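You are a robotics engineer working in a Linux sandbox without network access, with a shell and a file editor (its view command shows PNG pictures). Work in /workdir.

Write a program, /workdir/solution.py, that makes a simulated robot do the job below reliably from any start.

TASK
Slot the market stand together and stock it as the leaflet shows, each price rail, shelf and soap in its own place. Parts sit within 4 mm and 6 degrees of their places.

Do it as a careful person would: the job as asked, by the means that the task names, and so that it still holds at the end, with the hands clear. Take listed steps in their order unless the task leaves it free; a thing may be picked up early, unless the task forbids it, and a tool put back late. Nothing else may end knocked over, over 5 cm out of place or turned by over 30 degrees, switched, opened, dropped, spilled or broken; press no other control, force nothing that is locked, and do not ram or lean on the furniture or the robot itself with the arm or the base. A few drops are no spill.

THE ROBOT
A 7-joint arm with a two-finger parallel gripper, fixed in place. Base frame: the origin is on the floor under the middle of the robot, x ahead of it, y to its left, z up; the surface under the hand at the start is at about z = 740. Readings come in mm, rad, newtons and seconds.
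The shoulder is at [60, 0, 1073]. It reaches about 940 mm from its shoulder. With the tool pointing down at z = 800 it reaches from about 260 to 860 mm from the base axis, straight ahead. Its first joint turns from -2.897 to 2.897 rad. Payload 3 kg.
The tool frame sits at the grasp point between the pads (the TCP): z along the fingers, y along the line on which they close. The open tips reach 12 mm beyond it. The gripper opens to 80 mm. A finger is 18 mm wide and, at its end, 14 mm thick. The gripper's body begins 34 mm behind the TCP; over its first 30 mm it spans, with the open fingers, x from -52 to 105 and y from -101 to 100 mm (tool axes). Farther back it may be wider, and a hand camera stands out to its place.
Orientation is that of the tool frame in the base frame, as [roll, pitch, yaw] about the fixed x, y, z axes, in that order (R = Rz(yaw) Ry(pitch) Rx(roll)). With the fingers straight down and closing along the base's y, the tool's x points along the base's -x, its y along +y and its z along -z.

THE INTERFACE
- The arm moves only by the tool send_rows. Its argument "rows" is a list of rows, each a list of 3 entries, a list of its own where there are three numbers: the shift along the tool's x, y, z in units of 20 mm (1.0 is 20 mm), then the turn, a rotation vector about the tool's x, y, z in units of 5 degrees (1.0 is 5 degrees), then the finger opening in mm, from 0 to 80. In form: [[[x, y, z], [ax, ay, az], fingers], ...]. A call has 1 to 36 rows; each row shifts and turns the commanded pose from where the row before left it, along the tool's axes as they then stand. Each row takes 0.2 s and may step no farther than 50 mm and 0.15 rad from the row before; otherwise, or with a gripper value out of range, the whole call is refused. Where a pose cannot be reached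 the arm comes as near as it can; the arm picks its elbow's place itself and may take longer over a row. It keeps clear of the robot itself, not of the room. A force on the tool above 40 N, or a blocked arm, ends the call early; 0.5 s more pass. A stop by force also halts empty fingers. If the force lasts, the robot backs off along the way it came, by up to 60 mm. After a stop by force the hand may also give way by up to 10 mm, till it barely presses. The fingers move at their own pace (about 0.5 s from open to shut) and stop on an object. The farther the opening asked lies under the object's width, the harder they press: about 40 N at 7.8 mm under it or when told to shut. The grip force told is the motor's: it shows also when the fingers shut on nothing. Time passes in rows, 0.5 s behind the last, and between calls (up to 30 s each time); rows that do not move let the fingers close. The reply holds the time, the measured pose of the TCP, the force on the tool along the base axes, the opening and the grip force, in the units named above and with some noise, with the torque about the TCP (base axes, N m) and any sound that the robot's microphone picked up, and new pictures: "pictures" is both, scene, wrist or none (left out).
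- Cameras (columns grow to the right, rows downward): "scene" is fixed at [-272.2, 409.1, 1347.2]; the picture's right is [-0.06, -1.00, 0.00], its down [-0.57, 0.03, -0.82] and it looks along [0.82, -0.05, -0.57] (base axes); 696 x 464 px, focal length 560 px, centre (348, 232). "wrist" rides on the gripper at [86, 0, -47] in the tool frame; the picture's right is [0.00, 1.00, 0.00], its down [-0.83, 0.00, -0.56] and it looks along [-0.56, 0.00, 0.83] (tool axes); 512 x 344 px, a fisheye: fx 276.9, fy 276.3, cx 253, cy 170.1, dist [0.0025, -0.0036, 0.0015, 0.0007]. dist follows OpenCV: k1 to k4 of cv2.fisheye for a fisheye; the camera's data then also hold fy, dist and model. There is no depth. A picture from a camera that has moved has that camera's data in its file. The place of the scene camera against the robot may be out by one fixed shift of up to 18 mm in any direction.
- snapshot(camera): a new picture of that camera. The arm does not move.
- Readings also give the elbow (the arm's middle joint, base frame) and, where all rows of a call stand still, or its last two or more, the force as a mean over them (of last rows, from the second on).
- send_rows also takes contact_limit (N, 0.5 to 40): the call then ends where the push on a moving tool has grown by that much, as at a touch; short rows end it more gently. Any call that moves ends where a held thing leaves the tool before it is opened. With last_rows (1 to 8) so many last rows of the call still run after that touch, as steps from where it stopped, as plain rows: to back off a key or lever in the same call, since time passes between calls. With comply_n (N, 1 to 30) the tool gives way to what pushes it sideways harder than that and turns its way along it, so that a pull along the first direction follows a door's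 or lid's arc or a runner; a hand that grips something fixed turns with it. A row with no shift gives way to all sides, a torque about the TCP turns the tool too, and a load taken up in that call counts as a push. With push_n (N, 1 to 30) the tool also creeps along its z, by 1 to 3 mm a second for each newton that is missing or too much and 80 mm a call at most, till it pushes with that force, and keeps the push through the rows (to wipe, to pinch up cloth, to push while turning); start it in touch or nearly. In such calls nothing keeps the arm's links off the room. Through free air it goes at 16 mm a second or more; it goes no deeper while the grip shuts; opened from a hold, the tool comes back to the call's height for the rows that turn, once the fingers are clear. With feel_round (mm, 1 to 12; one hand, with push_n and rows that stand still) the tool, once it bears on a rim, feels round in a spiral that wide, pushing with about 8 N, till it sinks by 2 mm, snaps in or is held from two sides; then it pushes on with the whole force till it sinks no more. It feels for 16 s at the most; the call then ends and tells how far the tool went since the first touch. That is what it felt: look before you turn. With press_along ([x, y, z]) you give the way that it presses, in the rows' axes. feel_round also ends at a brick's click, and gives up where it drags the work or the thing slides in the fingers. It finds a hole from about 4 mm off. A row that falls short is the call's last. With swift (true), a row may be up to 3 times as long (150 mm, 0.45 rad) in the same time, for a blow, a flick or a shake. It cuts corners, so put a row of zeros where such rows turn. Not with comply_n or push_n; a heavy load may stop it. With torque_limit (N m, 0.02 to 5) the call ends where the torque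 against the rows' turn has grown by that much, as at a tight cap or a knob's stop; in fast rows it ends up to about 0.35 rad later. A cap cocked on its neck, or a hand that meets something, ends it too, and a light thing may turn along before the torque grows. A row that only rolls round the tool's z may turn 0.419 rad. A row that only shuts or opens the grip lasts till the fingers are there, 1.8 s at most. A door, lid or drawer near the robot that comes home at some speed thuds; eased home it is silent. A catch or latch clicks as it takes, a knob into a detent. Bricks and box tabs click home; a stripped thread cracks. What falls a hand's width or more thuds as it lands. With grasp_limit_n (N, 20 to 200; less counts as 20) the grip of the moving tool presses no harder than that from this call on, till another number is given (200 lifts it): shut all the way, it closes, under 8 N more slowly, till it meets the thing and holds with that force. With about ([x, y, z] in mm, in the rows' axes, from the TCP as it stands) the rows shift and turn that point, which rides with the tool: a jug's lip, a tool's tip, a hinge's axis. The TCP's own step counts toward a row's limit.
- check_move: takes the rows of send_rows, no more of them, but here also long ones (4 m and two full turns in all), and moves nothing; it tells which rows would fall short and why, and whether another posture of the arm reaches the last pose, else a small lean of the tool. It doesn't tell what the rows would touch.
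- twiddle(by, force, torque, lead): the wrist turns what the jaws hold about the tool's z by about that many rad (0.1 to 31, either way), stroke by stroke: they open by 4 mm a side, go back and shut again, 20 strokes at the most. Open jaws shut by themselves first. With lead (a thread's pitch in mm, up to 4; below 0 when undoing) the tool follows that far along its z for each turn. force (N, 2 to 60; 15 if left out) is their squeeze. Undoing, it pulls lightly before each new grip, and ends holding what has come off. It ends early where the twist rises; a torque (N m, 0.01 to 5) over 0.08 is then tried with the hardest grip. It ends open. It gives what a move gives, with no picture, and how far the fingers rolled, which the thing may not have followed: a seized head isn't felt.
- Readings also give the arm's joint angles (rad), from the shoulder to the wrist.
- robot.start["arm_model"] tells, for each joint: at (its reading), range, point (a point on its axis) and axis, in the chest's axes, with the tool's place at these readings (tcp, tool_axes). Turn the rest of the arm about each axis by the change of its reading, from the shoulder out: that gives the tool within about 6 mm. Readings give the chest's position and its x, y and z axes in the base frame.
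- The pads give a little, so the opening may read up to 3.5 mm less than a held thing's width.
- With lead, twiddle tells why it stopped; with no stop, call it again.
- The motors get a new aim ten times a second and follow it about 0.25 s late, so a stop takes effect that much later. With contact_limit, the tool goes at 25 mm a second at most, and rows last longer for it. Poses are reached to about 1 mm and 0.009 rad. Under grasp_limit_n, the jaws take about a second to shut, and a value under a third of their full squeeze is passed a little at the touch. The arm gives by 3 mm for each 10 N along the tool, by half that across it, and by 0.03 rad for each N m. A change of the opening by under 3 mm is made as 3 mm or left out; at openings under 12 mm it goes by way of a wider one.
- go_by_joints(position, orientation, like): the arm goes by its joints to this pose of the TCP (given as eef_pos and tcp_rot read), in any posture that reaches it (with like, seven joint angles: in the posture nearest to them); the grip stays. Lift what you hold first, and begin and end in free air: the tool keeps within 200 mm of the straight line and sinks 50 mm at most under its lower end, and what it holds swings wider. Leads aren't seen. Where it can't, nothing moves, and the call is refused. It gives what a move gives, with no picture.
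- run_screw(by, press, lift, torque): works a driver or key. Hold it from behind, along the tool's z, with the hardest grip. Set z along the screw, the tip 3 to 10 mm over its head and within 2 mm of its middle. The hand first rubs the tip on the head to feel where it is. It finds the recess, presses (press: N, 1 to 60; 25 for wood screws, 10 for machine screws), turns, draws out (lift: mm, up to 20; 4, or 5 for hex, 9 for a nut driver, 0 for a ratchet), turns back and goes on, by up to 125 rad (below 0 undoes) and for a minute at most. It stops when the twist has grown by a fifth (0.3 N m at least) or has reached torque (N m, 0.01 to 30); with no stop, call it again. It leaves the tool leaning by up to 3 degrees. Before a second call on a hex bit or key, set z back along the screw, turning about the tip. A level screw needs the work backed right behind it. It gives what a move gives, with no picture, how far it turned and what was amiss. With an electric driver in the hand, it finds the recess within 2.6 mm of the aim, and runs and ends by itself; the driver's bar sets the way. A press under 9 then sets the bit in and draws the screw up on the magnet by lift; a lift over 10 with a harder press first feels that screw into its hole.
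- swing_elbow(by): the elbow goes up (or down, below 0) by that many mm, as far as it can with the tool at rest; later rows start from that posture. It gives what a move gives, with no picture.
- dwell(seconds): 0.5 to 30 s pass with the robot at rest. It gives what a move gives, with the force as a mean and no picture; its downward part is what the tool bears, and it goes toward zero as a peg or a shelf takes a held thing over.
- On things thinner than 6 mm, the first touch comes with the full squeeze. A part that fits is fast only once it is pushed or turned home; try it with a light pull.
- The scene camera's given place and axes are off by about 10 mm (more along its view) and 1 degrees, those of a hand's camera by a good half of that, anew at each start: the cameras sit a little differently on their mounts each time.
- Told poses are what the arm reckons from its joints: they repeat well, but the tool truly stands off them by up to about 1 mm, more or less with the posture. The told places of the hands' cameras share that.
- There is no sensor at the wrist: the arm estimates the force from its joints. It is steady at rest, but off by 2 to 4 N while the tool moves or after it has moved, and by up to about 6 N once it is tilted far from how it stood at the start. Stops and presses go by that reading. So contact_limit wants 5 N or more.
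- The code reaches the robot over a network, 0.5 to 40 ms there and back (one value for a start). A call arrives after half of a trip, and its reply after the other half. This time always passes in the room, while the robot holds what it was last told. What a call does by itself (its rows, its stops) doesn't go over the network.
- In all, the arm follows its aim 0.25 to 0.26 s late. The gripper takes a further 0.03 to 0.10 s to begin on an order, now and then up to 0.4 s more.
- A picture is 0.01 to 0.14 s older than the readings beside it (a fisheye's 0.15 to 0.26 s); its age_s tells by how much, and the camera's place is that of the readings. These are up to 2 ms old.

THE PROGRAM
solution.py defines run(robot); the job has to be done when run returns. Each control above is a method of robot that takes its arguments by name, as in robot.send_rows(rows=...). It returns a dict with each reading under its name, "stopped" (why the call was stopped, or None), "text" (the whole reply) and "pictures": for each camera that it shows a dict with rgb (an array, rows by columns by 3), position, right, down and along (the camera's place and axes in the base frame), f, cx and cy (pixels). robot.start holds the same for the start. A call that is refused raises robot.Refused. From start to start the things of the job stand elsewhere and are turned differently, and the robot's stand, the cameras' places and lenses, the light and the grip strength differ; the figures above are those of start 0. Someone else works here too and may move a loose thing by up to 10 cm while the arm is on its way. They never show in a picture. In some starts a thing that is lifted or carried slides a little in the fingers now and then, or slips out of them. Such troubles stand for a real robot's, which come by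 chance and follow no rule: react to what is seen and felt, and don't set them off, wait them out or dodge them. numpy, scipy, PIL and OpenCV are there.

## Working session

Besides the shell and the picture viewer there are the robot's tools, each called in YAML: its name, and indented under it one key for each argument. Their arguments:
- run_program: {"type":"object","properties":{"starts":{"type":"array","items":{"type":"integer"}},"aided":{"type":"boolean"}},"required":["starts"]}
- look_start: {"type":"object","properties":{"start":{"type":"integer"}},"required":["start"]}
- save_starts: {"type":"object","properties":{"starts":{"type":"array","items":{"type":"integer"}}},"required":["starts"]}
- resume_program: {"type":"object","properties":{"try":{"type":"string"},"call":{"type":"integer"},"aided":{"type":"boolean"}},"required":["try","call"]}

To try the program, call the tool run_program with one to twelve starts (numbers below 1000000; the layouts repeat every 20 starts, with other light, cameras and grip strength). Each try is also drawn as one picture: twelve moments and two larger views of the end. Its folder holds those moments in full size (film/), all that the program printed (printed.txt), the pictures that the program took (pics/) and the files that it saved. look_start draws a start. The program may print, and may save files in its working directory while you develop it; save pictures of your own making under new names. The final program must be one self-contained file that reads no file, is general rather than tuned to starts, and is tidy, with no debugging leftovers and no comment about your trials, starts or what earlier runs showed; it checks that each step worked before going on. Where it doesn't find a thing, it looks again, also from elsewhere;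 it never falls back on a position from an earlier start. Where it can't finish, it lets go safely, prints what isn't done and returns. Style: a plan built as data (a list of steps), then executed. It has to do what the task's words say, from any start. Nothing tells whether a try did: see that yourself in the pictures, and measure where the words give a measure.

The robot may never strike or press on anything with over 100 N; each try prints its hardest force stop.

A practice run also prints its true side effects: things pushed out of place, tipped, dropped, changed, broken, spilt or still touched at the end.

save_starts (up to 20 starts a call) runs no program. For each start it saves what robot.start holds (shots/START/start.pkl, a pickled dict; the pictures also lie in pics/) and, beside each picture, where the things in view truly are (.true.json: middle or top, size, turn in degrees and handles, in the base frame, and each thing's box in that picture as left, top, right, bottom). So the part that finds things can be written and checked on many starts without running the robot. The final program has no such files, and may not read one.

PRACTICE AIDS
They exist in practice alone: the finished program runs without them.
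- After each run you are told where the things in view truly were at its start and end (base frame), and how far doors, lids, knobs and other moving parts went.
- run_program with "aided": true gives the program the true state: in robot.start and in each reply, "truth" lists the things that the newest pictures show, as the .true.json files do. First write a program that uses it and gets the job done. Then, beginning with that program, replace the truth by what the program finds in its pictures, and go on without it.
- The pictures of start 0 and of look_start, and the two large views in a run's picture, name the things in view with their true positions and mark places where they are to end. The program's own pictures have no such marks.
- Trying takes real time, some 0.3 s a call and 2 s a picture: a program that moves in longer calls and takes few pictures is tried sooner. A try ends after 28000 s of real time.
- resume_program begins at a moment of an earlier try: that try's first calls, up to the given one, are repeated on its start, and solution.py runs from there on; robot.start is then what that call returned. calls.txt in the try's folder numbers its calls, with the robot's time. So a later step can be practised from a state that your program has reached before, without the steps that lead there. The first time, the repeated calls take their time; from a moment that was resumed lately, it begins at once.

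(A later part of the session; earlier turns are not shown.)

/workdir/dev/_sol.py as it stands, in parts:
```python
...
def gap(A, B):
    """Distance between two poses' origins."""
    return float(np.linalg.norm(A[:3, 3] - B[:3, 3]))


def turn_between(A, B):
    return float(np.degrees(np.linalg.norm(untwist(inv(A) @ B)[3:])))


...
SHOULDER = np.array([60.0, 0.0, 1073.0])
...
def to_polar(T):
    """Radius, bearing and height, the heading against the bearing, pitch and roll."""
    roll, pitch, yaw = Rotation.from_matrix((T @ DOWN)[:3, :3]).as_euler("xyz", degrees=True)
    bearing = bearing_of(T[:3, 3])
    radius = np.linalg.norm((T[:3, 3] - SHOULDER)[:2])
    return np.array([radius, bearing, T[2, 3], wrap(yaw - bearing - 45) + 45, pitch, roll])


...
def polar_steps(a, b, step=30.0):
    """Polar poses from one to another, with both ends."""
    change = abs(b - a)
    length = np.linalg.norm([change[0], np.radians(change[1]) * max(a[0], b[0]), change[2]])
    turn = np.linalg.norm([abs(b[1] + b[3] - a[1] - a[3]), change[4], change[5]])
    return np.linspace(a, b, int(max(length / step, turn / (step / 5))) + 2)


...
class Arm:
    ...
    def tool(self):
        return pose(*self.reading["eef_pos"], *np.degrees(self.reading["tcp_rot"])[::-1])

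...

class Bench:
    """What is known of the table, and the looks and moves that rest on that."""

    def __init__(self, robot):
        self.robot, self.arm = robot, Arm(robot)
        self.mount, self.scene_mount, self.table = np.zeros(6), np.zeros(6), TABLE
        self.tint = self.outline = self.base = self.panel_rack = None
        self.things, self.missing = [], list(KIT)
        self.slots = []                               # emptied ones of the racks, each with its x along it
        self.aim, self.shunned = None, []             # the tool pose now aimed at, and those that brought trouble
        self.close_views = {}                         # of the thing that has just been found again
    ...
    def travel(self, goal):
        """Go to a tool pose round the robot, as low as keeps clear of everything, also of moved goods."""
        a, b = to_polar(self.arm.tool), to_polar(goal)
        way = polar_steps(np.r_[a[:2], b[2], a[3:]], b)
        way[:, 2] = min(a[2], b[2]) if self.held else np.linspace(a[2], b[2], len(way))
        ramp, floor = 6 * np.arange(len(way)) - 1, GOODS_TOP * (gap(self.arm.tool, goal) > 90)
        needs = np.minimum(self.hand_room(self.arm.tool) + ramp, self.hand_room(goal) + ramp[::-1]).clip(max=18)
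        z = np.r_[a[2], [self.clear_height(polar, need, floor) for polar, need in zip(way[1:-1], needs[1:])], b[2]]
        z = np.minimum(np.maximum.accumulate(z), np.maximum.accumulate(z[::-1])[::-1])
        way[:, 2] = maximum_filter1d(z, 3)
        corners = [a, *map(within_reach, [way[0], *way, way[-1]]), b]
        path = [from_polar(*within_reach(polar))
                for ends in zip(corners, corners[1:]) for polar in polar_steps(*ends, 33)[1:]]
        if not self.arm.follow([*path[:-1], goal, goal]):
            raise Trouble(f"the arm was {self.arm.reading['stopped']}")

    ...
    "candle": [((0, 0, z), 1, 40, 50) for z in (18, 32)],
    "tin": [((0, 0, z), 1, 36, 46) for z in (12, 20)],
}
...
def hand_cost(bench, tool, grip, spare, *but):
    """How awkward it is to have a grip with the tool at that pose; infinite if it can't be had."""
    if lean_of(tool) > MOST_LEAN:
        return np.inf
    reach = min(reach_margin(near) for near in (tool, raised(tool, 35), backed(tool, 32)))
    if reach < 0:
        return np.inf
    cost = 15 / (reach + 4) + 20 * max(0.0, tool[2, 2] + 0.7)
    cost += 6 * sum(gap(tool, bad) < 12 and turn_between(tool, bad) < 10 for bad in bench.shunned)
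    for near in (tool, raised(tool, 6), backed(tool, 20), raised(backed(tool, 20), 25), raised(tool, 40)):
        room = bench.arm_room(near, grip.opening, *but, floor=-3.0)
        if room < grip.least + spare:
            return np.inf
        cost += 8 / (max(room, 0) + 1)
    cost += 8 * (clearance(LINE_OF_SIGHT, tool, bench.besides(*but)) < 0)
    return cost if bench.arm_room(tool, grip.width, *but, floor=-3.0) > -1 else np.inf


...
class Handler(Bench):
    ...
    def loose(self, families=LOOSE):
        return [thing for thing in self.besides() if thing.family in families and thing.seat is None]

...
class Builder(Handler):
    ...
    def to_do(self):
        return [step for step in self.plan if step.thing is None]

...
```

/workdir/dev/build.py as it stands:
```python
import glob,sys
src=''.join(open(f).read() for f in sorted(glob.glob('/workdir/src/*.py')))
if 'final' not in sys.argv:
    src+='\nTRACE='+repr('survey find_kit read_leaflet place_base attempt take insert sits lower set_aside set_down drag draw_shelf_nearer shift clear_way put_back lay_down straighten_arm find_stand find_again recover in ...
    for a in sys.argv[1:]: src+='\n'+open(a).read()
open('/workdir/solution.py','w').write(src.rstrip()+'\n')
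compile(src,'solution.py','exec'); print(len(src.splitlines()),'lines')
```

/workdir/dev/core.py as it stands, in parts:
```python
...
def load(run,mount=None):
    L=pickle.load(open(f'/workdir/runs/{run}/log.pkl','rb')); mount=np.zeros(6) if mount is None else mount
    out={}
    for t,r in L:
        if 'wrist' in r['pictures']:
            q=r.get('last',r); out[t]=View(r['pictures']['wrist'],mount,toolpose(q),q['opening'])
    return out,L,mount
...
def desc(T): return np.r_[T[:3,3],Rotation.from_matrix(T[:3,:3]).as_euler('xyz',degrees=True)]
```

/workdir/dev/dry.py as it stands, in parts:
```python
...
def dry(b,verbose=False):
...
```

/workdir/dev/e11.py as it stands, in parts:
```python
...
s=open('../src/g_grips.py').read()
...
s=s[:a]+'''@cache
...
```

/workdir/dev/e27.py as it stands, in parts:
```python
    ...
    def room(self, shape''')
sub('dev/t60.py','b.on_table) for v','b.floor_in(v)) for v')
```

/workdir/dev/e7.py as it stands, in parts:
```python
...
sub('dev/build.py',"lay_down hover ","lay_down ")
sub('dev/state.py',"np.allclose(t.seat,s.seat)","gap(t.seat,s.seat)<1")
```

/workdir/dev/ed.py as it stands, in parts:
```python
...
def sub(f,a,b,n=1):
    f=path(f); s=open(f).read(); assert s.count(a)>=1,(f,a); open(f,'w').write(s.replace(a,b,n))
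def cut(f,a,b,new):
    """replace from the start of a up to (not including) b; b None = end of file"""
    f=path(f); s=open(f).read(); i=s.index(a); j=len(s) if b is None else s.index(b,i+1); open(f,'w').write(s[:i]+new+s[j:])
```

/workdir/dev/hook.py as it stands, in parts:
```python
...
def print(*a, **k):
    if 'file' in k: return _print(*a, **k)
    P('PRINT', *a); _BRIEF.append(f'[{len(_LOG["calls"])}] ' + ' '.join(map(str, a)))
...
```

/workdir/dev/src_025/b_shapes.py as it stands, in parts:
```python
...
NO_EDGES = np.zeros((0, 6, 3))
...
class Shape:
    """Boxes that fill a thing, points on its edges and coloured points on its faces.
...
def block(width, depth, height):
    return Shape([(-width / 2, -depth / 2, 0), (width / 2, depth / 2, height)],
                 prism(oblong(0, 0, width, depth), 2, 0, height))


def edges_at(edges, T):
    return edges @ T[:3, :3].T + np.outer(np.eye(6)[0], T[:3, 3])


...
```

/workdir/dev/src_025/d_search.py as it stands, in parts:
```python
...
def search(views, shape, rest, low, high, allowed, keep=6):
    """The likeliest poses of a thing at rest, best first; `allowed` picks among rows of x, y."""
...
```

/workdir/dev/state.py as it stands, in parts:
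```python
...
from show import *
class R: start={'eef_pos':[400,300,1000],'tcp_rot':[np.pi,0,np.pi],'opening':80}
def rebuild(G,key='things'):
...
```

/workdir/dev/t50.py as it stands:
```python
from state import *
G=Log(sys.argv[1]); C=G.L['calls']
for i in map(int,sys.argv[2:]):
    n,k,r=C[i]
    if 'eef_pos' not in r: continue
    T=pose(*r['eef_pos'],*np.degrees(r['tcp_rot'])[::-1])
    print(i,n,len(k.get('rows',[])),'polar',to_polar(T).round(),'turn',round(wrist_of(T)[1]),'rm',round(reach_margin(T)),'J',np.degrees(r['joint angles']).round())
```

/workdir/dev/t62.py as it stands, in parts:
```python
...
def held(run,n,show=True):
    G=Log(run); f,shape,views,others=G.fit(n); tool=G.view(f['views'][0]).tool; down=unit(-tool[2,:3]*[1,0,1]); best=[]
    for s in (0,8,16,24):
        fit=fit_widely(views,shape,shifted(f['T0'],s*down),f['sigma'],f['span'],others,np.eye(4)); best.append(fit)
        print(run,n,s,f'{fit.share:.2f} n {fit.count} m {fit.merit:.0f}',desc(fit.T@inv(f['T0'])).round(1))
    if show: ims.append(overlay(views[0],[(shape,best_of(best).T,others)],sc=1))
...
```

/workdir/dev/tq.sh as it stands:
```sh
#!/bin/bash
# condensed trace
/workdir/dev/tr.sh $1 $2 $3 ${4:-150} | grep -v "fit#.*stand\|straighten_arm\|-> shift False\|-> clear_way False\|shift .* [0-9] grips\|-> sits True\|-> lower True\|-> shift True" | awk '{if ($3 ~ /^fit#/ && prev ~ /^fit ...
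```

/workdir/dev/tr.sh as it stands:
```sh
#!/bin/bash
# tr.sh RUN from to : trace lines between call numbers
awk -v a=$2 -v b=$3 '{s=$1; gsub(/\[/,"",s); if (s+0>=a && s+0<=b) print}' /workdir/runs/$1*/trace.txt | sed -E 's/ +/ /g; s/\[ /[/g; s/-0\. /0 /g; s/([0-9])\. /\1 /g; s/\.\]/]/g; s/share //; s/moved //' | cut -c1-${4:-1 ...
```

View /workdir/v/show.png

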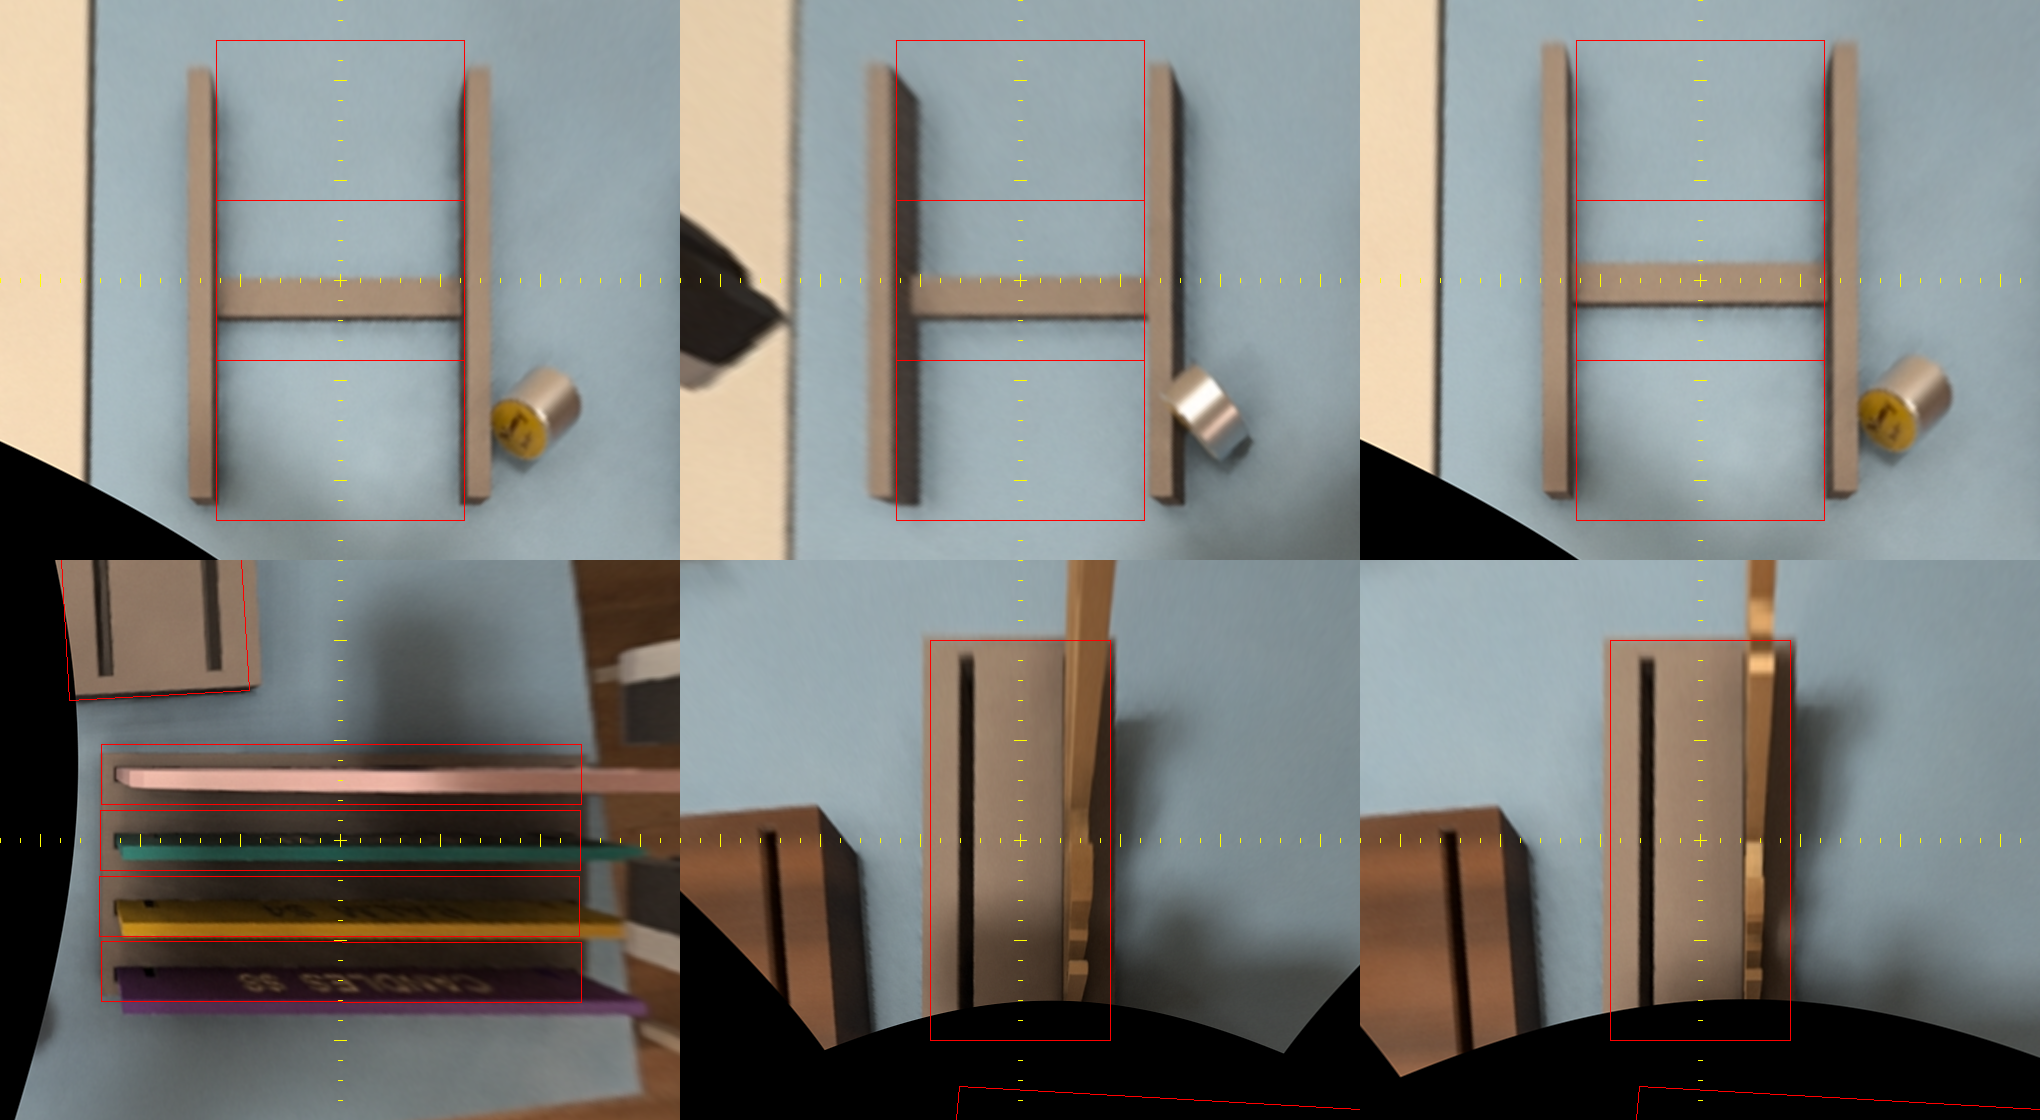

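```bash
cd /workdir/dev && cat > t73.py <<'E'
"""drops: kind, where, outcome"""
import sys,glob,re,pickle
from state import *
for d in sorted(glob.glob('/workdir/runs/02[1-9]_*')+glob.glob('/workdir/runs/03*_*')):
    try: tr=open(d+'/trace.txt').read().split('\n')
    except: continue
    for i,l in enumerate(tr):
        if 'slipped out' in l and 'PRINT' in l:
            nxt=[x for x in tr[i:i+400] if ' take ' in x][:1]
            prev=[x for x in tr[max(0,i-30):i] if '!!' in x][-1:]
            row=re.search(r'row (\d+)',prev[0]).group(1) if prev else '?'
            call=int(re.match(r'\[\s*(\d+)',l).group(1))
            lines=open(d+'/calls.txt').read().split('\n')
            fa=[x for x in tr[i:i+60] if 'fit#' in x][:2]
            L=pickle.load(open(d+'/log.pkl','rb'))
            n=int(re.search(r'fit#(\d+)',fa[-1]).group(1)) if fa else None
            T=L['fits'][n]['T'] if fa else np.eye(4)
            print(d[-11:],call,l.split('PRINT')[1].split(':')[0],'row',row,'thud' if prev and 'thud' in prev[0] else '','found',desc(T).round(),'r',round(np.linalg.norm(T[:2,3]-SHOULDER[:2])),'| calls',len(lines))
E
python t73.py; grep -n "^def align" -A16 ../src/*.py; grep -n "^def unexplained" -A22 ../src/d_search.py
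```

```text
021_start59 350  soap shelf row 15  found [295. 680. 756.   2.  -0. -41.] r 720 | calls 733
021_start64 355  soap shelf row 6  found [258. 564. 764. 178.  -0. 130.] r 598 | calls 659
021_start67 143  tin rail row 2  found [686. 232. 745.  -0.  -0. -46.] r 667 | calls 867
021_start67 795  tin row 11  found [317. 523. 741.   6.  -1.  35.] r 583 | calls 867
022_start59 639  blue soap row 6  found [382. 390. 741.   1.   0. 167.] r 506 | calls 833
022_start64 317  tin shelf row 4  found [267. 582. 754.   1.  -0. 136.] r 618 | calls 836
022_start68 323  soap shelf row 20  found [490. 498. 862.  49.   0. -49.] r 658 | calls 796
022_start71 95  panel row 7  found [692. 449. 745.  -0.   0. -62.] r 775 | calls 916
022_start71 742  tin row 4  found [128. 698. 759. -89.   1. 173.] r 701 | calls 916
022_start74 281  tin shelf row 5  found [366. 692. 755.   1.  -0. 131.] r 757 | calls 822
022_start75 300  tin shelf row 7  found [388. 635. 754.  -0.  -0. -42.] r 714 | calls 817
023_start85 608  pink soap row 4  found [300. 448. 740.   1.  -1. -14.] r 509 | calls 923
023_start85 730  tin row 4  found [133. 533. 742.  -2.  -4. 132.] r 538 | calls 923
023_start85 851  tin row 17  found [394. 503. 741.  -1.   5. -98.] r 604 | calls 923
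024_start83 203  soap rail row 3  found [626. 198. 743.   1.  -0. -39.] r 600 | calls 945
024_start83 323  tin shelf row 10 thud found [346. 622. 758.   4.   7. 114.] r 685 | calls 945
024_start83 486  sign row 4  found [ 826.  307.  740.   -0.    0. -102.] r 825 | calls 945
024_start83 567  candle row 7  found [ 434.  334.  740.    1.   -1. -161.] r 502 | calls 945
024_start89 282  tin shelf row 3  found [266. 592. 755.   0.  -0. 134.] r 627 | calls 838
024_start93 657  pink soap row 9  found [ 359.  458.  741.    0.    0. -148.] r 547 | calls 923
024_start98 628  pink soap row 5  found [ 600.  -16.  740.    1.   -0. -119.] r 540 | calls 865
025_start94 337  soap shelf row 9 thud found [497. 763. 751. 180.  -0. -43.] r 880 | calls 533
025_start95 307  tin shelf row ?  found [552. 414. 796.  -1.  -0. -47.] r 643 | calls 862
025_start95 708  tin row 5  found [200. 522. 741.  -0.  -4. 116.] r 541 | calls 862
025_start96 697  tin row 15  found [521. 448. 758. -87.  -5.  90.] r 643 | calls 1019
025_start97 304  candle rail row 7  found [502. 184. 753.  22.  -3. -40.] r 479 | calls 955
025_start97 384  tin shelf row 3  found [271. 757. 755.   0.   0. 137.] r 786 | calls 955
025_start97 803  tin row 6  found [ 65. 635. 743.   5.  -1.  47.] r 635 | calls 955
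025_start99 352  soap shelf row 22  found [529. 511. 837.   0.  -0. 139.] r 693 | calls 826
../src/c_camera.py:250:def align(view, things, middle):
../src/c_camera.py-251-    """Correct a camera's mount so that its picture agrees with the things round `middle`."""
../src/c_camera.py-252-    edges = [edges_at(visible_edges(view, thing.shape, thing.T, [t for t in things if t is not thing])[0], thing.T)
../src/c_camera.py-253-             for thing in things if thing.shape.paint]
../src/c_camera.py-254-    everything = Shape(np.zeros((2, 3)), np.vstack(edges))
../src/c_camera.py-255-    fit = fit_widely([view], everything, np.eye(4), spread_of(15, 15, 15, 1, 1, 1), spread_of(50, 50, 0, 0, 0, 2),
../src/c_camera.py-256-                     about=pose(*middle))
../src/c_camera.py-257-    if fit.good:
../src/c_camera.py-258-        view.mount[:] = untwist(inv(view.told) @ inv(fit.T) @ view.T)
../src/c_camera.py-259-
../src/c_camera.py-260-
../src/c_camera.py-261-def calibrate(views, base_in_view, table, table_spread):
../src/c_camera.py-262-    """The camera's mount and the base's pose, from the base as each view alone shows it."""
../src/c_camera.py-263-    shape, mount, T = SHAPES["base"], views[0].mount, base_in_view[0]
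../src/c_camera.py-264-    T = upright(T, table)
../src/c_camera.py-265-    sigma = np.r_[spread_of(12, 12, 12, 1.5, 1.5, 1.5), spread_of(60, 60, table_spread, 0.05, 0.05, 5)]
../src/c_camera.py-266-    x = np.r_[mount, np.zeros(6)]
136:def unexplained(view, things, floor):
137-    """The view with its colours faded where known things or the mask `floor` account for them.
138-
139-    A tall thing may hide any colour.  The things and the table make the class "known".
140-    """
141-    masks = {thing: silhouette(view, thing) for thing in things}
142-    hiding = np.any([mask & (thing.shape.high[2] > 30) for thing, mask in masks.items()], 0)
143-    classes = {"known": np.where(np.any([*masks.values()], 0), np.uint8(255), view.classes["table"])}
144-    for colour, likely in view.classes.items():
145-        alike = [mask for thing, mask in masks.items()
146-                 if thing.kind == "leaflet" or any(paint[0] == colour for paint in thing.shape.paint)]
147-        accounted = np.any([floor & (colour in WOODS), *alike], 0)
148-        classes[colour] = np.maximum(likely * (1 - 0.65 * accounted), 60 * hiding).astype(np.uint8)
149-    view = copy.copy(view)
150-    view.classes = classes
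151-    return view
152-
153-
154-def support(views, shape, poses):
155-    """For each pose, how well the views bear out a shape, each by the side of it that it shows."""
156-    if not (shape.under and shape.under.paint):
157-        outline = [(shape.colour, shape.edges[:, 0] - 1.2 * shape.edges[:, 2:4].sum(1), 1.0)]
158-        return likeness(views, outline if shape.colour in COLOURS else shape.paint, poses)
```

```bash
cd /workdir/dev && grep -n "^def silhouette" -A14 ../src/d_search.py; grep -n "rack" ../src/*.py | grep -v "^../src/f_bench" | cut -c1-170; grep -n "block(" ../src/*.py dev/*.py *.py 2>/dev/null | cut -c1-150 | head -20; cat ed.py; cat drops.py inject.py
```

```text
128:def silhouette(view, thing):
129-    mask = np.zeros(view.rgb.shape[:2], np.uint8)
130-    for low, high in thing.shape.boxes:
131-        pixels = view.project(apply(thing.T, box_skin(low - 2, high + 2, 40)))
132-        cv2.fillConvexPoly(mask, cv2.convexHull(pixels.astype(np.int32)), 1)
133-    return mask > 0
134-
135-
136-def unexplained(view, things, floor):
137-    """The view with its colours faded where known things or the mask `floor` account for them.
138-
139-    A tall thing may hide any colour.  The things and the table make the class "known".
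140-    """
141-    masks = {thing: silhouette(view, thing) for thing in things}
142-    hiding = np.any([mask & (thing.shape.high[2] > 30) for thing, mask in masks.items()], 0)
../src/b_shapes.py:12:PANEL_PITCH = 52.0                    # in their rack
../src/b_shapes.py:291:    """Both panels, as they stand in their rack."""
../src/b_shapes.py:293:    rack = [lattice((x, -94, 20), (x, 94, 20), 16) for x in (-38, 38)] + [lattice((-16, -94, 20), (16, -60, 20), 12)]
../src/b_shapes.py:294:    shape.paint.append(("grey", np.vstack(rack), 0.6))
../src/h_hand.py:89:        sigma, solid = spread_of(5, 5, 5, *[300 / shape.radius] * 3), [t for t in others if t.family != "rack"]
../src/i_job.py:68:        """Poses in which a thing can be left: on a rack, in a slot or on the table."""
../src/i_job.py:71:            spots += [self.panel_rack.T @ pose(0, y, 20, 90) for y in (0, -30, 30, -55, 55)]
../src/i_job.py:73:            racks = [rack for rack in self.things if rack.kind == "rack" and rack is not self.panel_rack]
../src/i_job.py:74:            inner_first = sorted(racks, key=lambda rack: -sum(gap(rack.T, other.T) < 40 for other in racks))
../src/i_job.py:75:            spots += [rack.T @ shape.laid(pose(roll=roll), rack.shape.high[2] + 1)
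../src/i_job.py:76:                      for roll in (0, 180) for rack in inner_first]
../src/i_job.py:82:        spots = [T for T in spots if clearance(shape, T, [other for other in others if other.family != "rack"]) > 14]
../src/i_job.py:142:        T, others = toward_robot(shelf.T), [thing for thing in self.besides(shelf) if thing.family != "rack"]
../src/b_shapes.py:271:def block(width, depth, height):
../src/f_bench.py:12:RACKS = {"pair": block(90, 200, 20), "rail": block(240, 30, 12), "sign": block(240, 30, 12),
../src/f_bench.py:13:         "shelf": block(124, 80, 13)}
_sol.py:391:def block(width, depth, height):
_sol.py:1209:RACKS = {"pair": block(90, 200, 20), "rail": block(240, 30, 12), "sign": block(240, 30, 12),
_sol.py:1210:         "shelf": block(124, 80, 13)}
e25.py:34:sub('f_bench','''RACKS = {"pair": block(90, 200, 20), "rail": block(240, 30, 12), "sign": block(240, 30, 12), "shelf": block(124, 80, 13)}
e25.py:35:''','''RACKS = {"pair": block(90, 200, 20), "rail": block(240, 30, 12), "sign": block(240, 30, 12),
e25.py:36:         "shelf": block(124, 80, 13)}
final_022.py:391:def block(width, depth, height):
final_022.py:1205:RACKS = {"pair": block(90, 200, 20), "rail": block(240, 30, 12), "sign": block(240, 30, 12),
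final_022.py:1206:         "shelf": block(124, 80, 13)}
mkresume.py:13:        b.things.append(Thing(k,SHAPES[k] if k!='rack' else block(*np.diff(np.array(bx)[0],axis=0)[0]),np.array(T),None if seat is None
resume.py:6:        b.things.append(Thing(k,SHAPES[k] if k!='rack' else block(*np.diff(np.array(bx)[0],axis=0)[0]),np.array(T),None if seat is None el
state.py:9:        sh=SHAPES[k] if k!='rack' else block(*(bx[0,1]-bx[0,0]))
t4.py:21:rack=Thing('r',block(90,200,20),pose(795,247,740,-61))
t4.py:36:rr=Thing('r',block(240,130,12),pose(688.5,75.5,740,-51))
t5.py:6:rr=Thing('r',block(240,120,12),pose(688.5,75.5,740,-51))
t60.py:7:    b.things=[Thing(k,SHAPES[k] if k in SHAPES else block(*(bx[0,1]-bx[0,0])),T) for k,T,bx in f['others']]; b.base=b.things[0]
def path(f): return '/workdir/'+(f if '.' in f else f'src/{f}.py')
def sub(f,a,b,n=1):
    f=path(f); s=open(f).read(); assert s.count(a)>=1,(f,a); open(f,'w').write(s.replace(a,b,n))
def cut(f,a,b,new):
    """replace from the start of a up to (not including) b; b None = end of file"""
    f=path(f); s=open(f).read(); i=s.index(a); j=len(s) if b is None else s.index(b,i+1); open(f,'w').write(s[:i]+new+s[j:])
DROPS = {3: [('tin rail', .3), ('soap rail', .5)], 4: [('sign', .3)], 5: [('panel', .3)], 6: [('candle', .3), ('green soap', .3), ('tin', .3)],
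         9: [('tin shelf', .3), ('soap shelf', .5), ('candle shelf', .2)], 12: [('pink soap', .2), ('blue soap', .4), ('tin', .2)]}

# ======== dev only: drops on purpose, to practise recovery.  DROPS[layout] = [(kind, share of the carry)]
_LAYOUTS = np.array([[605.0, 392.0], [557.0, 427.0], [469.0, 479.0], [499.0, 488.0], [463.0, 392.0], [533.0, 413.0], [559.0, 326.0], [602.0, 519.0], [494.0, 492.0], [496.0, 421.0], [765.0, -9.0], [497.0, 524.0], [539.0, 379.0], [552.0, 489.0], [511.0, 445.0], [619.0, 481.0], [696.0, 331.0], [435.0, 544.0], [783.0, -132.0], [540.0, 526.0]])
_getattr = _Proxy.__getattr__
def _inject(s, n):
    call = _getattr(s, n)
    if n != 'send_rows': return call
    if not _B[0] or not _B[0].base: return call
    if 'todo' not in s.__dict__:
        s.todo = list(DROPS.get(int(np.linalg.norm(_LAYOUTS - _B[0].base.T[:2, 3], axis=1).argmin()), []))
    def rows_call(**k):
        b = _B[0]; rows = k['rows']
        hit = [d for d in s.todo if b.held and d[0] == b.held.kind]
        if hit and len(rows) > 7 and 'contact_limit' not in k:
            s.todo.remove(hit[0]); i = int(hit[0][1] * (len(rows) - 2))
            P('INJECT', hit[0], i, len(rows))
            call(rows=[r if j < i else [r[0], r[1], min(80, b.grasp.width + 8)] for j, r in enumerate(rows[:i + 2])], pictures='none')
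            return call(rows=[[[0, 0, 0], [0, 0, 0], 0]] * 4, pictures='none')
        return call(**k)
    return rows_call
_Proxy.__getattr__ = _inject
```

```bash
cd /workdir/dev && ./tq.sh 025_start104 470 530 190 | head -40; python t50.py 025_start104 $(seq 484 512) | cut -c1-120
```

```text
[475  grip (0, 25) -> 40.0 24.9 F [-0.7, 0.3, 0.1]
[476  insert candle [-42 39 140.4 0 0 0 ]
[480  fit#83 candle HELD [v85,v86] 0.90 n 44 [0.4 0.9 0.3 0 0 0 ]
[481  feel free end-goal [0.1 0.4 -0.1] F [-0.2, 0.5, -2.1]
[484  fit#88 candle HELD [v87,v88] 0.93 n 41 [0.7 0 -0.3 0 0 0 ]
[484  lower [459.2 450.1 881.7 0 0.1 -45.1] 4.0
[489  feel TOUCH end-goal [0.2 0.3 4.9] F [-0.6, -0.2, 1.2]
[499  sits candle [v89]
[499  attempt candle
[499  take candle 12.1 grip[0 0 28 0 -22 90] [330.8 315.6 740.1 0 0 -15.5]->[519 390.4 880.9 0 0 -45.1]
[504  fit#95 candle [v90] 0.93 n 99 [0.2 -0.5 1.4 0.1 0 2.2]
[507  fit#96 candle [v90,v91] 0.86 n 183 [-0.1 -0.2 0.2 0.1 0 0.2]
[509  !! None | out of reach, approached as far as the arm can: row 1 (row 1: joint 1, 6 at its end (1 is at the shoulder); short by 4.0 mm and 0.0 rad)
[509  PRINT candle: the arm fell short
[509  recover
[510  attempt candle
[510  take candle 12.7 grip[0 0 38 0 -15 90] [330.7 314.9 741.8 0.2 0 -28.2]->[519 390.4 880.9 0 0 -45.1]
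[511  !! None | out of reach, approached as far as the arm can: row 7 (row 7: joint 1, 6 at its end (1 is at the shoulder); short by 19.0 mm and 0.035 rad)
[517  fit#97 candle [v92] 0.99 n 105 [-0.3 0.2 0.1 0 0 0.9]
[520  fit#98 candle [v92,v93] 0.93 n 197 [0 -0.2 0.1 0 0 0.3]
[522  feel free end-goal [-0.3 -0.8 0.1] F [0.1, 0.2, 0.9]
[528  grip (0, 25) -> 39.2 23.6 F [-0.6, -0.2, 0.5]
[529  insert candle [42 39 140.4 0 0 0 ]
484 send_rows 3 polar [602.  48. 916.  -3. -20.  -0.] turn -4 rm 77 J [ 78.  19. -28. 129.  22.  16. -12.]
485 send_rows 2 polar [603.  48. 915.  -4. -19.   0.] turn -4 rm 77 J [ 78.  19. -28. 129.  22.  16. -12.]
486 send_rows 2 polar [603.  48. 915.  -4. -19.   0.] turn -4 rm 77 J [ 78.  19. -28. 129.  22.  16. -12.]
487 send_rows 2 polar [603.  48. 916.  -4. -20.   0.] turn -4 rm 77 J [ 78.  19. -28. 129.  22.  16. -12.]
488 send_rows 8 polar [603.  48. 910.  -3. -19.  -0.] turn -4 rm 77 J [ 78.  19. -28. 129.  22.  16. -12.]
489 send_rows 2 polar [603.  48. 911.  -3. -19.  -0.] turn -4 rm 77 J [ 78.  19. -28. 129.  22.  16. -12.]
490 send_rows 1 polar [603.  48. 911.  -3. -19.  -0.] turn -4 rm 77 J [ 78.  19. -28. 129.  22.  16. -12.]
491 send_rows 3 polar [603.  48. 911.  -3. -19.  -0.] turn -4 rm 77 J [ 78.  19. -28. 129.  22.  16. -12.]
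492 send_rows 3 polar [596.  48. 929.  -3. -19.  -0.] turn -4 rm 81 J [ 81.  16. -31. 130.  18.  17.  -9.]
493 send_rows 4 polar [596.  48. 954.  -3. -19.  -0.] turn -4 rm 87 J [ 83.  13. -34. 130.  13.  20.  -6.]
494 send_rows 11 polar [ 547.   46. 1070.   28.   -1.    0.] turn 28 rm 135 J [ 80.  -0. -34. 119.   1.  61. -28.]
495 send_rows 1 polar [ 547.   46. 1070.   28.   -1.    0.] turn 28 rm 135 J [ 80.  -0. -34. 119.   1.  61. -28.]
496 send_rows 3 polar [ 547.   46. 1070.   28.   -1.    0.] turn 28 rm 135 J [ 80.  -0. -34. 119.   1.  61. -28.]
497 send_rows 2 polar [ 547.   46. 1070.   28.   -1.    0.] turn 28 rm 135 J [ 80.  -0. -34. 119.   1.  61. -28.]
499 send_rows 17 polar [387.  47. 847.  27. -22.  -0.] turn 37 rm 9 J [ 148.  -15. -104.  168.   16.  -11.  -50.]
500 send_rows 1 polar [387.  47. 847.  27. -22.  -0.] turn 37 rm 9 J [ 148.  -15. -104.  168.   16.  -11.  -50.]
501 send_rows 3 polar [387.  47. 847.  27. -22.  -0.] turn 37 rm 9 J [ 148.  -15. -104.  168.   16.  -11.  -50.]
502 send_rows 2 polar [387.  47. 847.  27. -22.  -0.] turn 37 rm 9 J [ 148.  -15. -104.  168.   16.  -11.  -50.]
504 send_rows 7 polar [408.  49. 812.  28. -22.   0.] turn 39 rm 15 J [ 164.  -39. -109.  153.   69.  -26. -105.]
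505 send_rows 2 polar [408.  49. 812.  28. -22.   0.] turn 39 rm 15 J [ 164.  -39. -109.  153.   69.  -26. -105.]
507 send_rows 2 polar [407.  49. 790.  28. -22.   0.] turn 41 rm 8 J [ 164.  -48. -112.  153.   64.  -33. -106.]
508 send_rows 8 polar [407.  49. 790.  28. -22.   0.] turn 41 rm 8 J [ 164.  -48. -112.  153.   64.  -33. -106.]
509 send_rows 5 polar [408.  49. 809.  28. -22.   0.] turn 40 rm 15 J [ 163.  -39. -110.  153.   69.  -26. -105.]
510 send_rows 17 polar [429.  49. 952.  20. -16.   0.] turn 23 rm 60 J [ 164.  -17. -110.  127.  160.  -33. -183.]
511 go_by_joints 0 polar [ 490.   49. 1130.   -0.    0.   -0.] turn 0 rm 107 J [ 48. -12.   1. 123.   0.  69.  -0.]
512 send_rows 17 polar [394.  49. 861.  13. -15.   0.] turn 16 rm 24 J [ 71.   0. -14. 163.  43.   2. -47.]
```

```bash
cd /workdir/dev && grep -n "\.edges" ../src/*.py | cut -c1-160; sed -n 262,275p ../src/b_shapes.py; cat > e34.py <<'E'
from ed import *
cut('b_shapes','def block(width','def edges_at','')
cut('f_bench','RACKS = {"pair"','\n\nclass Bench','''SLOT_RACK = Shape([(-120, -15, 0), (120, 15, 12)], NO_EDGES)
BAR_RACK = Shape([[(-76, -40, 0), (-64, 40, 13)], [(-64, -10, 0), (64, 10, 4)], [(64, -40, 0), (76, 40, 13)]], NO_EDGES)
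RACKS = {"pair": Shape([(-48, -100, 0), (48, 100, 20)], NO_EDGES), "rail": SLOT_RACK, "sign": SLOT_RACK,
         "shelf": BAR_RACK}
''')
sub('f_bench','''        """Go to a tool pose round the robot, as low as keeps clear of everything, also of moved goods."""
        a, b = to_polar(self.arm.tool), to_polar(goal)
        way = polar_steps(np.r_[a[:2], b[2], a[3:]], b)
''','''        """Go to a tool pose round the robot, as low as keeps clear of everything, also of moved goods.

        A shelf first comes straight toward the robot, so that it needn't be lifted over the posts.
        """
        a, b = to_polar(self.arm.tool), to_polar(goal)
        start = np.r_[a[:2], b[2], a[3:]]
        way = polar_steps(start, b)
        if self.held and self.held.family == "shelf" and a[0] > b[0] + 30:
            corner = np.r_[b[0], start[1:]]
            way = np.vstack([polar_steps(start, corner)[:-1], polar_steps(corner, b)])
''')
sub('g_grips','''    "tin": [((0, 0, z), 1, 36, 46) for z in (12, 20)],''','''    "tin": [*(((0, 0, z), 1, 36, 46) for z in (12, 20)), ((0, 10, 11), 2, 22, 32)],''')
sub('g_grips','''    if reach < 0:
        return np.inf
    cost = 15 / (reach + 4) + 20 * max(0.0, tool[2, 2] + 0.7)
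    cost += 6 * sum(gap(tool, bad) < 12 and turn_between(tool, bad) < 10 for bad in bench.shunned)
''','''    failures = sum(gap(tool, bad) < 12 and turn_between(tool, bad) < 10 for bad in bench.shunned)
    if reach < 0 or failures > 2:
        return np.inf
    cost = 15 / (reach + 4) + 20 * max(0.0, tool[2, 2] + 0.7) + 6 * failures
''')
sub('i_job','''            racks = [rack for rack in self.things if rack.kind == "rack" and rack is not self.panel_rack]
''','''            racks = [rack for rack in self.things if rack.kind == "rack" and rack is not self.panel_rack]
''')
sub('dev/state.py',"class R:","def rack_shape(bx): w=bx[:,1,0].max(); return RACKS['pair' if w<50 else 'shelf' if w<80 else 'rail']\nclass R:")
sub('dev/state.py',"block(*(bx[0,1]-bx[0,0]))","rack_shape(bx)")
sub('dev/t60.py',"block(*(bx[0,1]-bx[0,0]))","rack_shape(bx)")
sub('dev/mkresume.py',"block(*np.diff(np.array(bx)[0],axis=0)[0])","RACKS['pair' if np.max(bx,(0,1))[0]<50 else 'shelf' if np.max(bx,(0,1))[0]<80 else 'rail']")
E
python e34.py && cd .. && python dev/build.py; cat dev/t49.py
```

```text
../src/b_shapes.py:230:    return Shape(box, variants[0].edges, [("lilac", inside, 1.2), ("lilac", level(circle(0, 26, 16), 43), -0.3)],
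../src/b_shapes.py:285:        edges.append(edges_at(shape.edges, T))
../src/c_camera.py:106:    edges = shape.edges
../src/d_search.py:157:        outline = [(shape.colour, shape.edges[:, 0] - 1.2 * shape.edges[:, 2:4].sum(1), 1.0)]
../src/d_search.py:162:        weight = abs(slant) * sample(view, "table", apply_each(poses, shape.edges[::40, 0]))[1].mean(-1)
    ring = np.vstack([np.linspace(a, b, 8) for a, b in zip(rim, np.roll(rim, 1, 0))])
    edges = prism(rim, 2, -1, 0)
    edges = edges[edges[:, 2, 2] > 0.5]
    edges[:, 3], edges[:, 4:] = UP, 6 * edges[:, 3:4]
    dots = PLAN_SCALE * np.array([(x, y + TAB_AT, 0) for x in (-54, -48, 48, 54) for y in RISERS])
    paint = [("ink", level(0.9 * ring, 0), 0.4), ("paper", level(1.14 * ring, 0), 0.4), ("ware", dots, 0.4)]
    return Shape([(-315, -50, -8), (113, 300, -0.5)], edges, paint)


def block(width, depth, height):
    return Shape([(-width / 2, -depth / 2, 0), (width / 2, depth / 2, height)],
                 prism(oblong(0, 0, width, depth), 2, 0, height))


2377 lines
"""Offline check of travel(): row sizes, room and height along each carry.  python t49.py RUN..."""
from state import *
import time
class Fake:
    class Refused(Exception): pass
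    def __init__(s,b): s.b=b; s.T=hand_pose((400,300,1090),40); s.stat=[]
    def reading(s):
        return dict(eef_pos=s.T[:3,3].tolist(),tcp_rot=Rotation.from_matrix(s.T[:3,:3]).as_euler('xyz').tolist(),opening=s.b.arm.opening,stopped=None)
    def send_rows(s,rows,**k):
        for r in rows:
            d=np.r_[np.array(r[0])*20,np.radians(np.array(r[1])*5)]
            if np.linalg.norm(d[:3])>50 or np.linalg.norm(d[3:])>.15: print('TOO LONG',d.round(2))
            T=s.T@twist(d)
            for u in (.5,1):
                M=between(s.T,T,u); s.stat.append((s.b.hand_room(M),M[2,3],reach_margin(M),s.b.on_table(M[:2,3],0)))
            s.T=T
        return s.reading()
def go(b,f,goal,tag):
    f.stat=[]; t0=time.time(); r0=b.hand_room(f.T); b.travel(goal); st=np.array(f.stat)
    return f"{tag}:n{len(st)//2} room{r0:.0f}/{st[:,0].min():.0f}/{st[-1,0]:.0f} z{st[:,1].max()-740:.0f} rm{st[:,2].min():.0f}{'' if st[:,3].all() else ' OFF'} {time.time()-t0:.1f}s"
for run in sys.argv[1:]:
    G=Log(run); b=rebuild(G,'survey'); b.missing=[]; f=Fake(b); b.arm.robot=f; b.arm.reading=f.reading(); log=[]
    def take(thing,move):
        grip=move.grip; thing.T=move.start
        hovers=[nearest_reached(raised(backed(thing.T@grip.T,back),up)) for back,up in ((85,0),(32,50),(32,25))]
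        a=go(b,f,max(hovers,key=lambda tool:min(b.hand_room(tool),6)),'to')
        if thing.level and b.in_slot(thing.shape,thing.T): b.slots.append(upright(thing.T,b.table+RACK_FLOOR)@pose(yaw=90*(thing.kind=='panel')))
        f.T=nearest_reached(raised(thing.T@grip.T,30)); b.arm.opening=grip.width; b.arm.reading=f.reading(); b.held,b.hold,b.grasp=thing,inv(grip.T),grip; b._a=a
    def put(T,h):
        th=b.held; c=go(b,f,nearest_reached(raised(T@inv(b.hold),h)),'carry'); print(f'  {th.kind:13}',b._a,'|',c)
        f.T=nearest_reached(raised(backed(T@inv(b.hold),20),25)); b.held=None; b.arm.opening=80; b.arm.reading=f.reading(); th.T=T
    b.take=take; b.set_down=lambda spot:put(spot,49); b.insert=lambda step,seat:put(b.base.T@seat,ENTRY[b.held.family]+50)
    b.check=lambda *a:None; b.look_at=lambda *a:None
    b.measure=lambda *a:True; b.measure_stand=lambda *a:True; b.find_kit=lambda *a:None; b.drag=lambda *a:None
    print(run)
    for i in range(40):
        if not b.to_do(): break
        b.attempt(b.to_do()[0])
```

```bash
cd /workdir/dev && (python t49.py 025_start94 025_start95 025_start97 025_start99 025_start100 024_start90 2>&1 | grep "shelf\|start\|Error\|TOO" > /tmp/a.txt &
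cat > t74.py <<'E'
from t60 import *
from dry import dry
G=Log('025_start96'); b=rebuild(G); b.missing=[]; b.slots=[]
print([ (s.kind,s.place) for s in b.to_do()], [(t.kind,desc(t.T).round()) for t in b.loose()])
for t in b.loose(): t.level=False
t0=time.time(); print(dry(b),time.time()-t0)
E
python t74.py; wait); cat /tmp/a.txt
```

```text
[('tin', 'pocket 3 of the lowest shelf')] [('tin', array([522., 447., 759., 179.,  89.,  -4.]))]
['ASIDE tin(16,L1,r643)[ 469.  349.  758.   90.    0. -160.]', 'tti20tin(23,L45,r538)'] 78.14151167869568
025_start94
NameError: name 'between' is not defined
```

```bash
cd /workdir/dev && sed -i 's/M=between(s.T,T,u)/M=s.T@twist(u*d)/; s/b.drag=lambda \*a:None/b.drag=lambda *a:None; b.find_again=lambda *a:None/' t49.py && (python t49.py 025_start94 025_start95 025_start97 2>&1 | grep "shelf\|start\|Error\|TOO" > /tmp/a.txt & python t49.py 025_start99 025_start100 024_start90 2>&1 | grep "shelf\|start\|Error\|TOO" > /tmp/b.txt; wait); cat /tmp/a.txt /tmp/b.txt | cut -c1-16,50-
```

```text
025_start94
  tin shelf     s | carry:n20 room30/18/18 z133 rm62 0.2s
  soap shelf    s | carry:n21 room30/18/18 z184 rm18 0.3s
  candle shelf  1s | carry:n19 room20/2/2 z229 rm110 0.3s
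025_start95
  tin shelf     s | carry:n19 room23/18/18 z132 rm101 0.2s
  soap shelf    s | carry:n20 room30/18/18 z182 rm21 0.3s
  candle shelf  1s | carry:n18 room27/2/2 z208 rm51 0.3s
025_start97
  tin shelf     s | carry:n30 room30/18/18 z233 rm14 0.5s
  soap shelf    s | carry:n29 room30/18/18 z233 rm18 0.5s
  candle shelf  s | carry:n26 room30/2/2 z230 rm99 0.5s
025_start99
  tin shelf     s | carry:n20 room30/18/18 z132 rm27 0.2s
  soap shelf    s | carry:n21 room30/18/18 z182 rm19 0.2s
  candle shelf  s | carry:n21 room28/2/2 z229 rm53 0.4s
025_start100
  tin shelf     s | carry:n19 room30/18/18 z142 rm96 0.2s
  soap shelf    s | carry:n21 room30/18/18 z182 rm39 0.3s
  candle shelf  s | carry:n21 room24/2/2 z229 rm80 0.3s
024_start90
  tin shelf     s | carry:n19 room30/18/18 z132 rm39 0.2s
  soap shelf    s | carry:n21 room30/18/18 z182 rm19 0.2s
  candle shelf  1s | carry:n20 room30/2/2 z229 rm56 0.3s
```

```bash
cd /workdir && cat > dev/drops.py <<'E'
DROPS = {5: [('tin shelf', .5), ('tin', .5)], 6: [('soap shelf', .6), ('tin', .7)], 7: [('soap shelf', .45), ('tin', .6)],
         8: [('candle shelf', .5), ('candle', .6)], 9: [('soap shelf', .75), ('pink soap', .7)], 10: [('tin shelf', .7), ('tin', .8)],
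         11: [('candle shelf', .7), ('blue soap', .6)], 12: [('soap shelf', .55), ('candle', .8)], 13: [('tin shelf', .6), ('green soap', .8)], 14: [('soap shelf', .5), ('tin', .4)]}
E
python dev/build.py dev/drops.py dev/inject.py && cp -r src dev/src_026
```

```text
2403 lines
```

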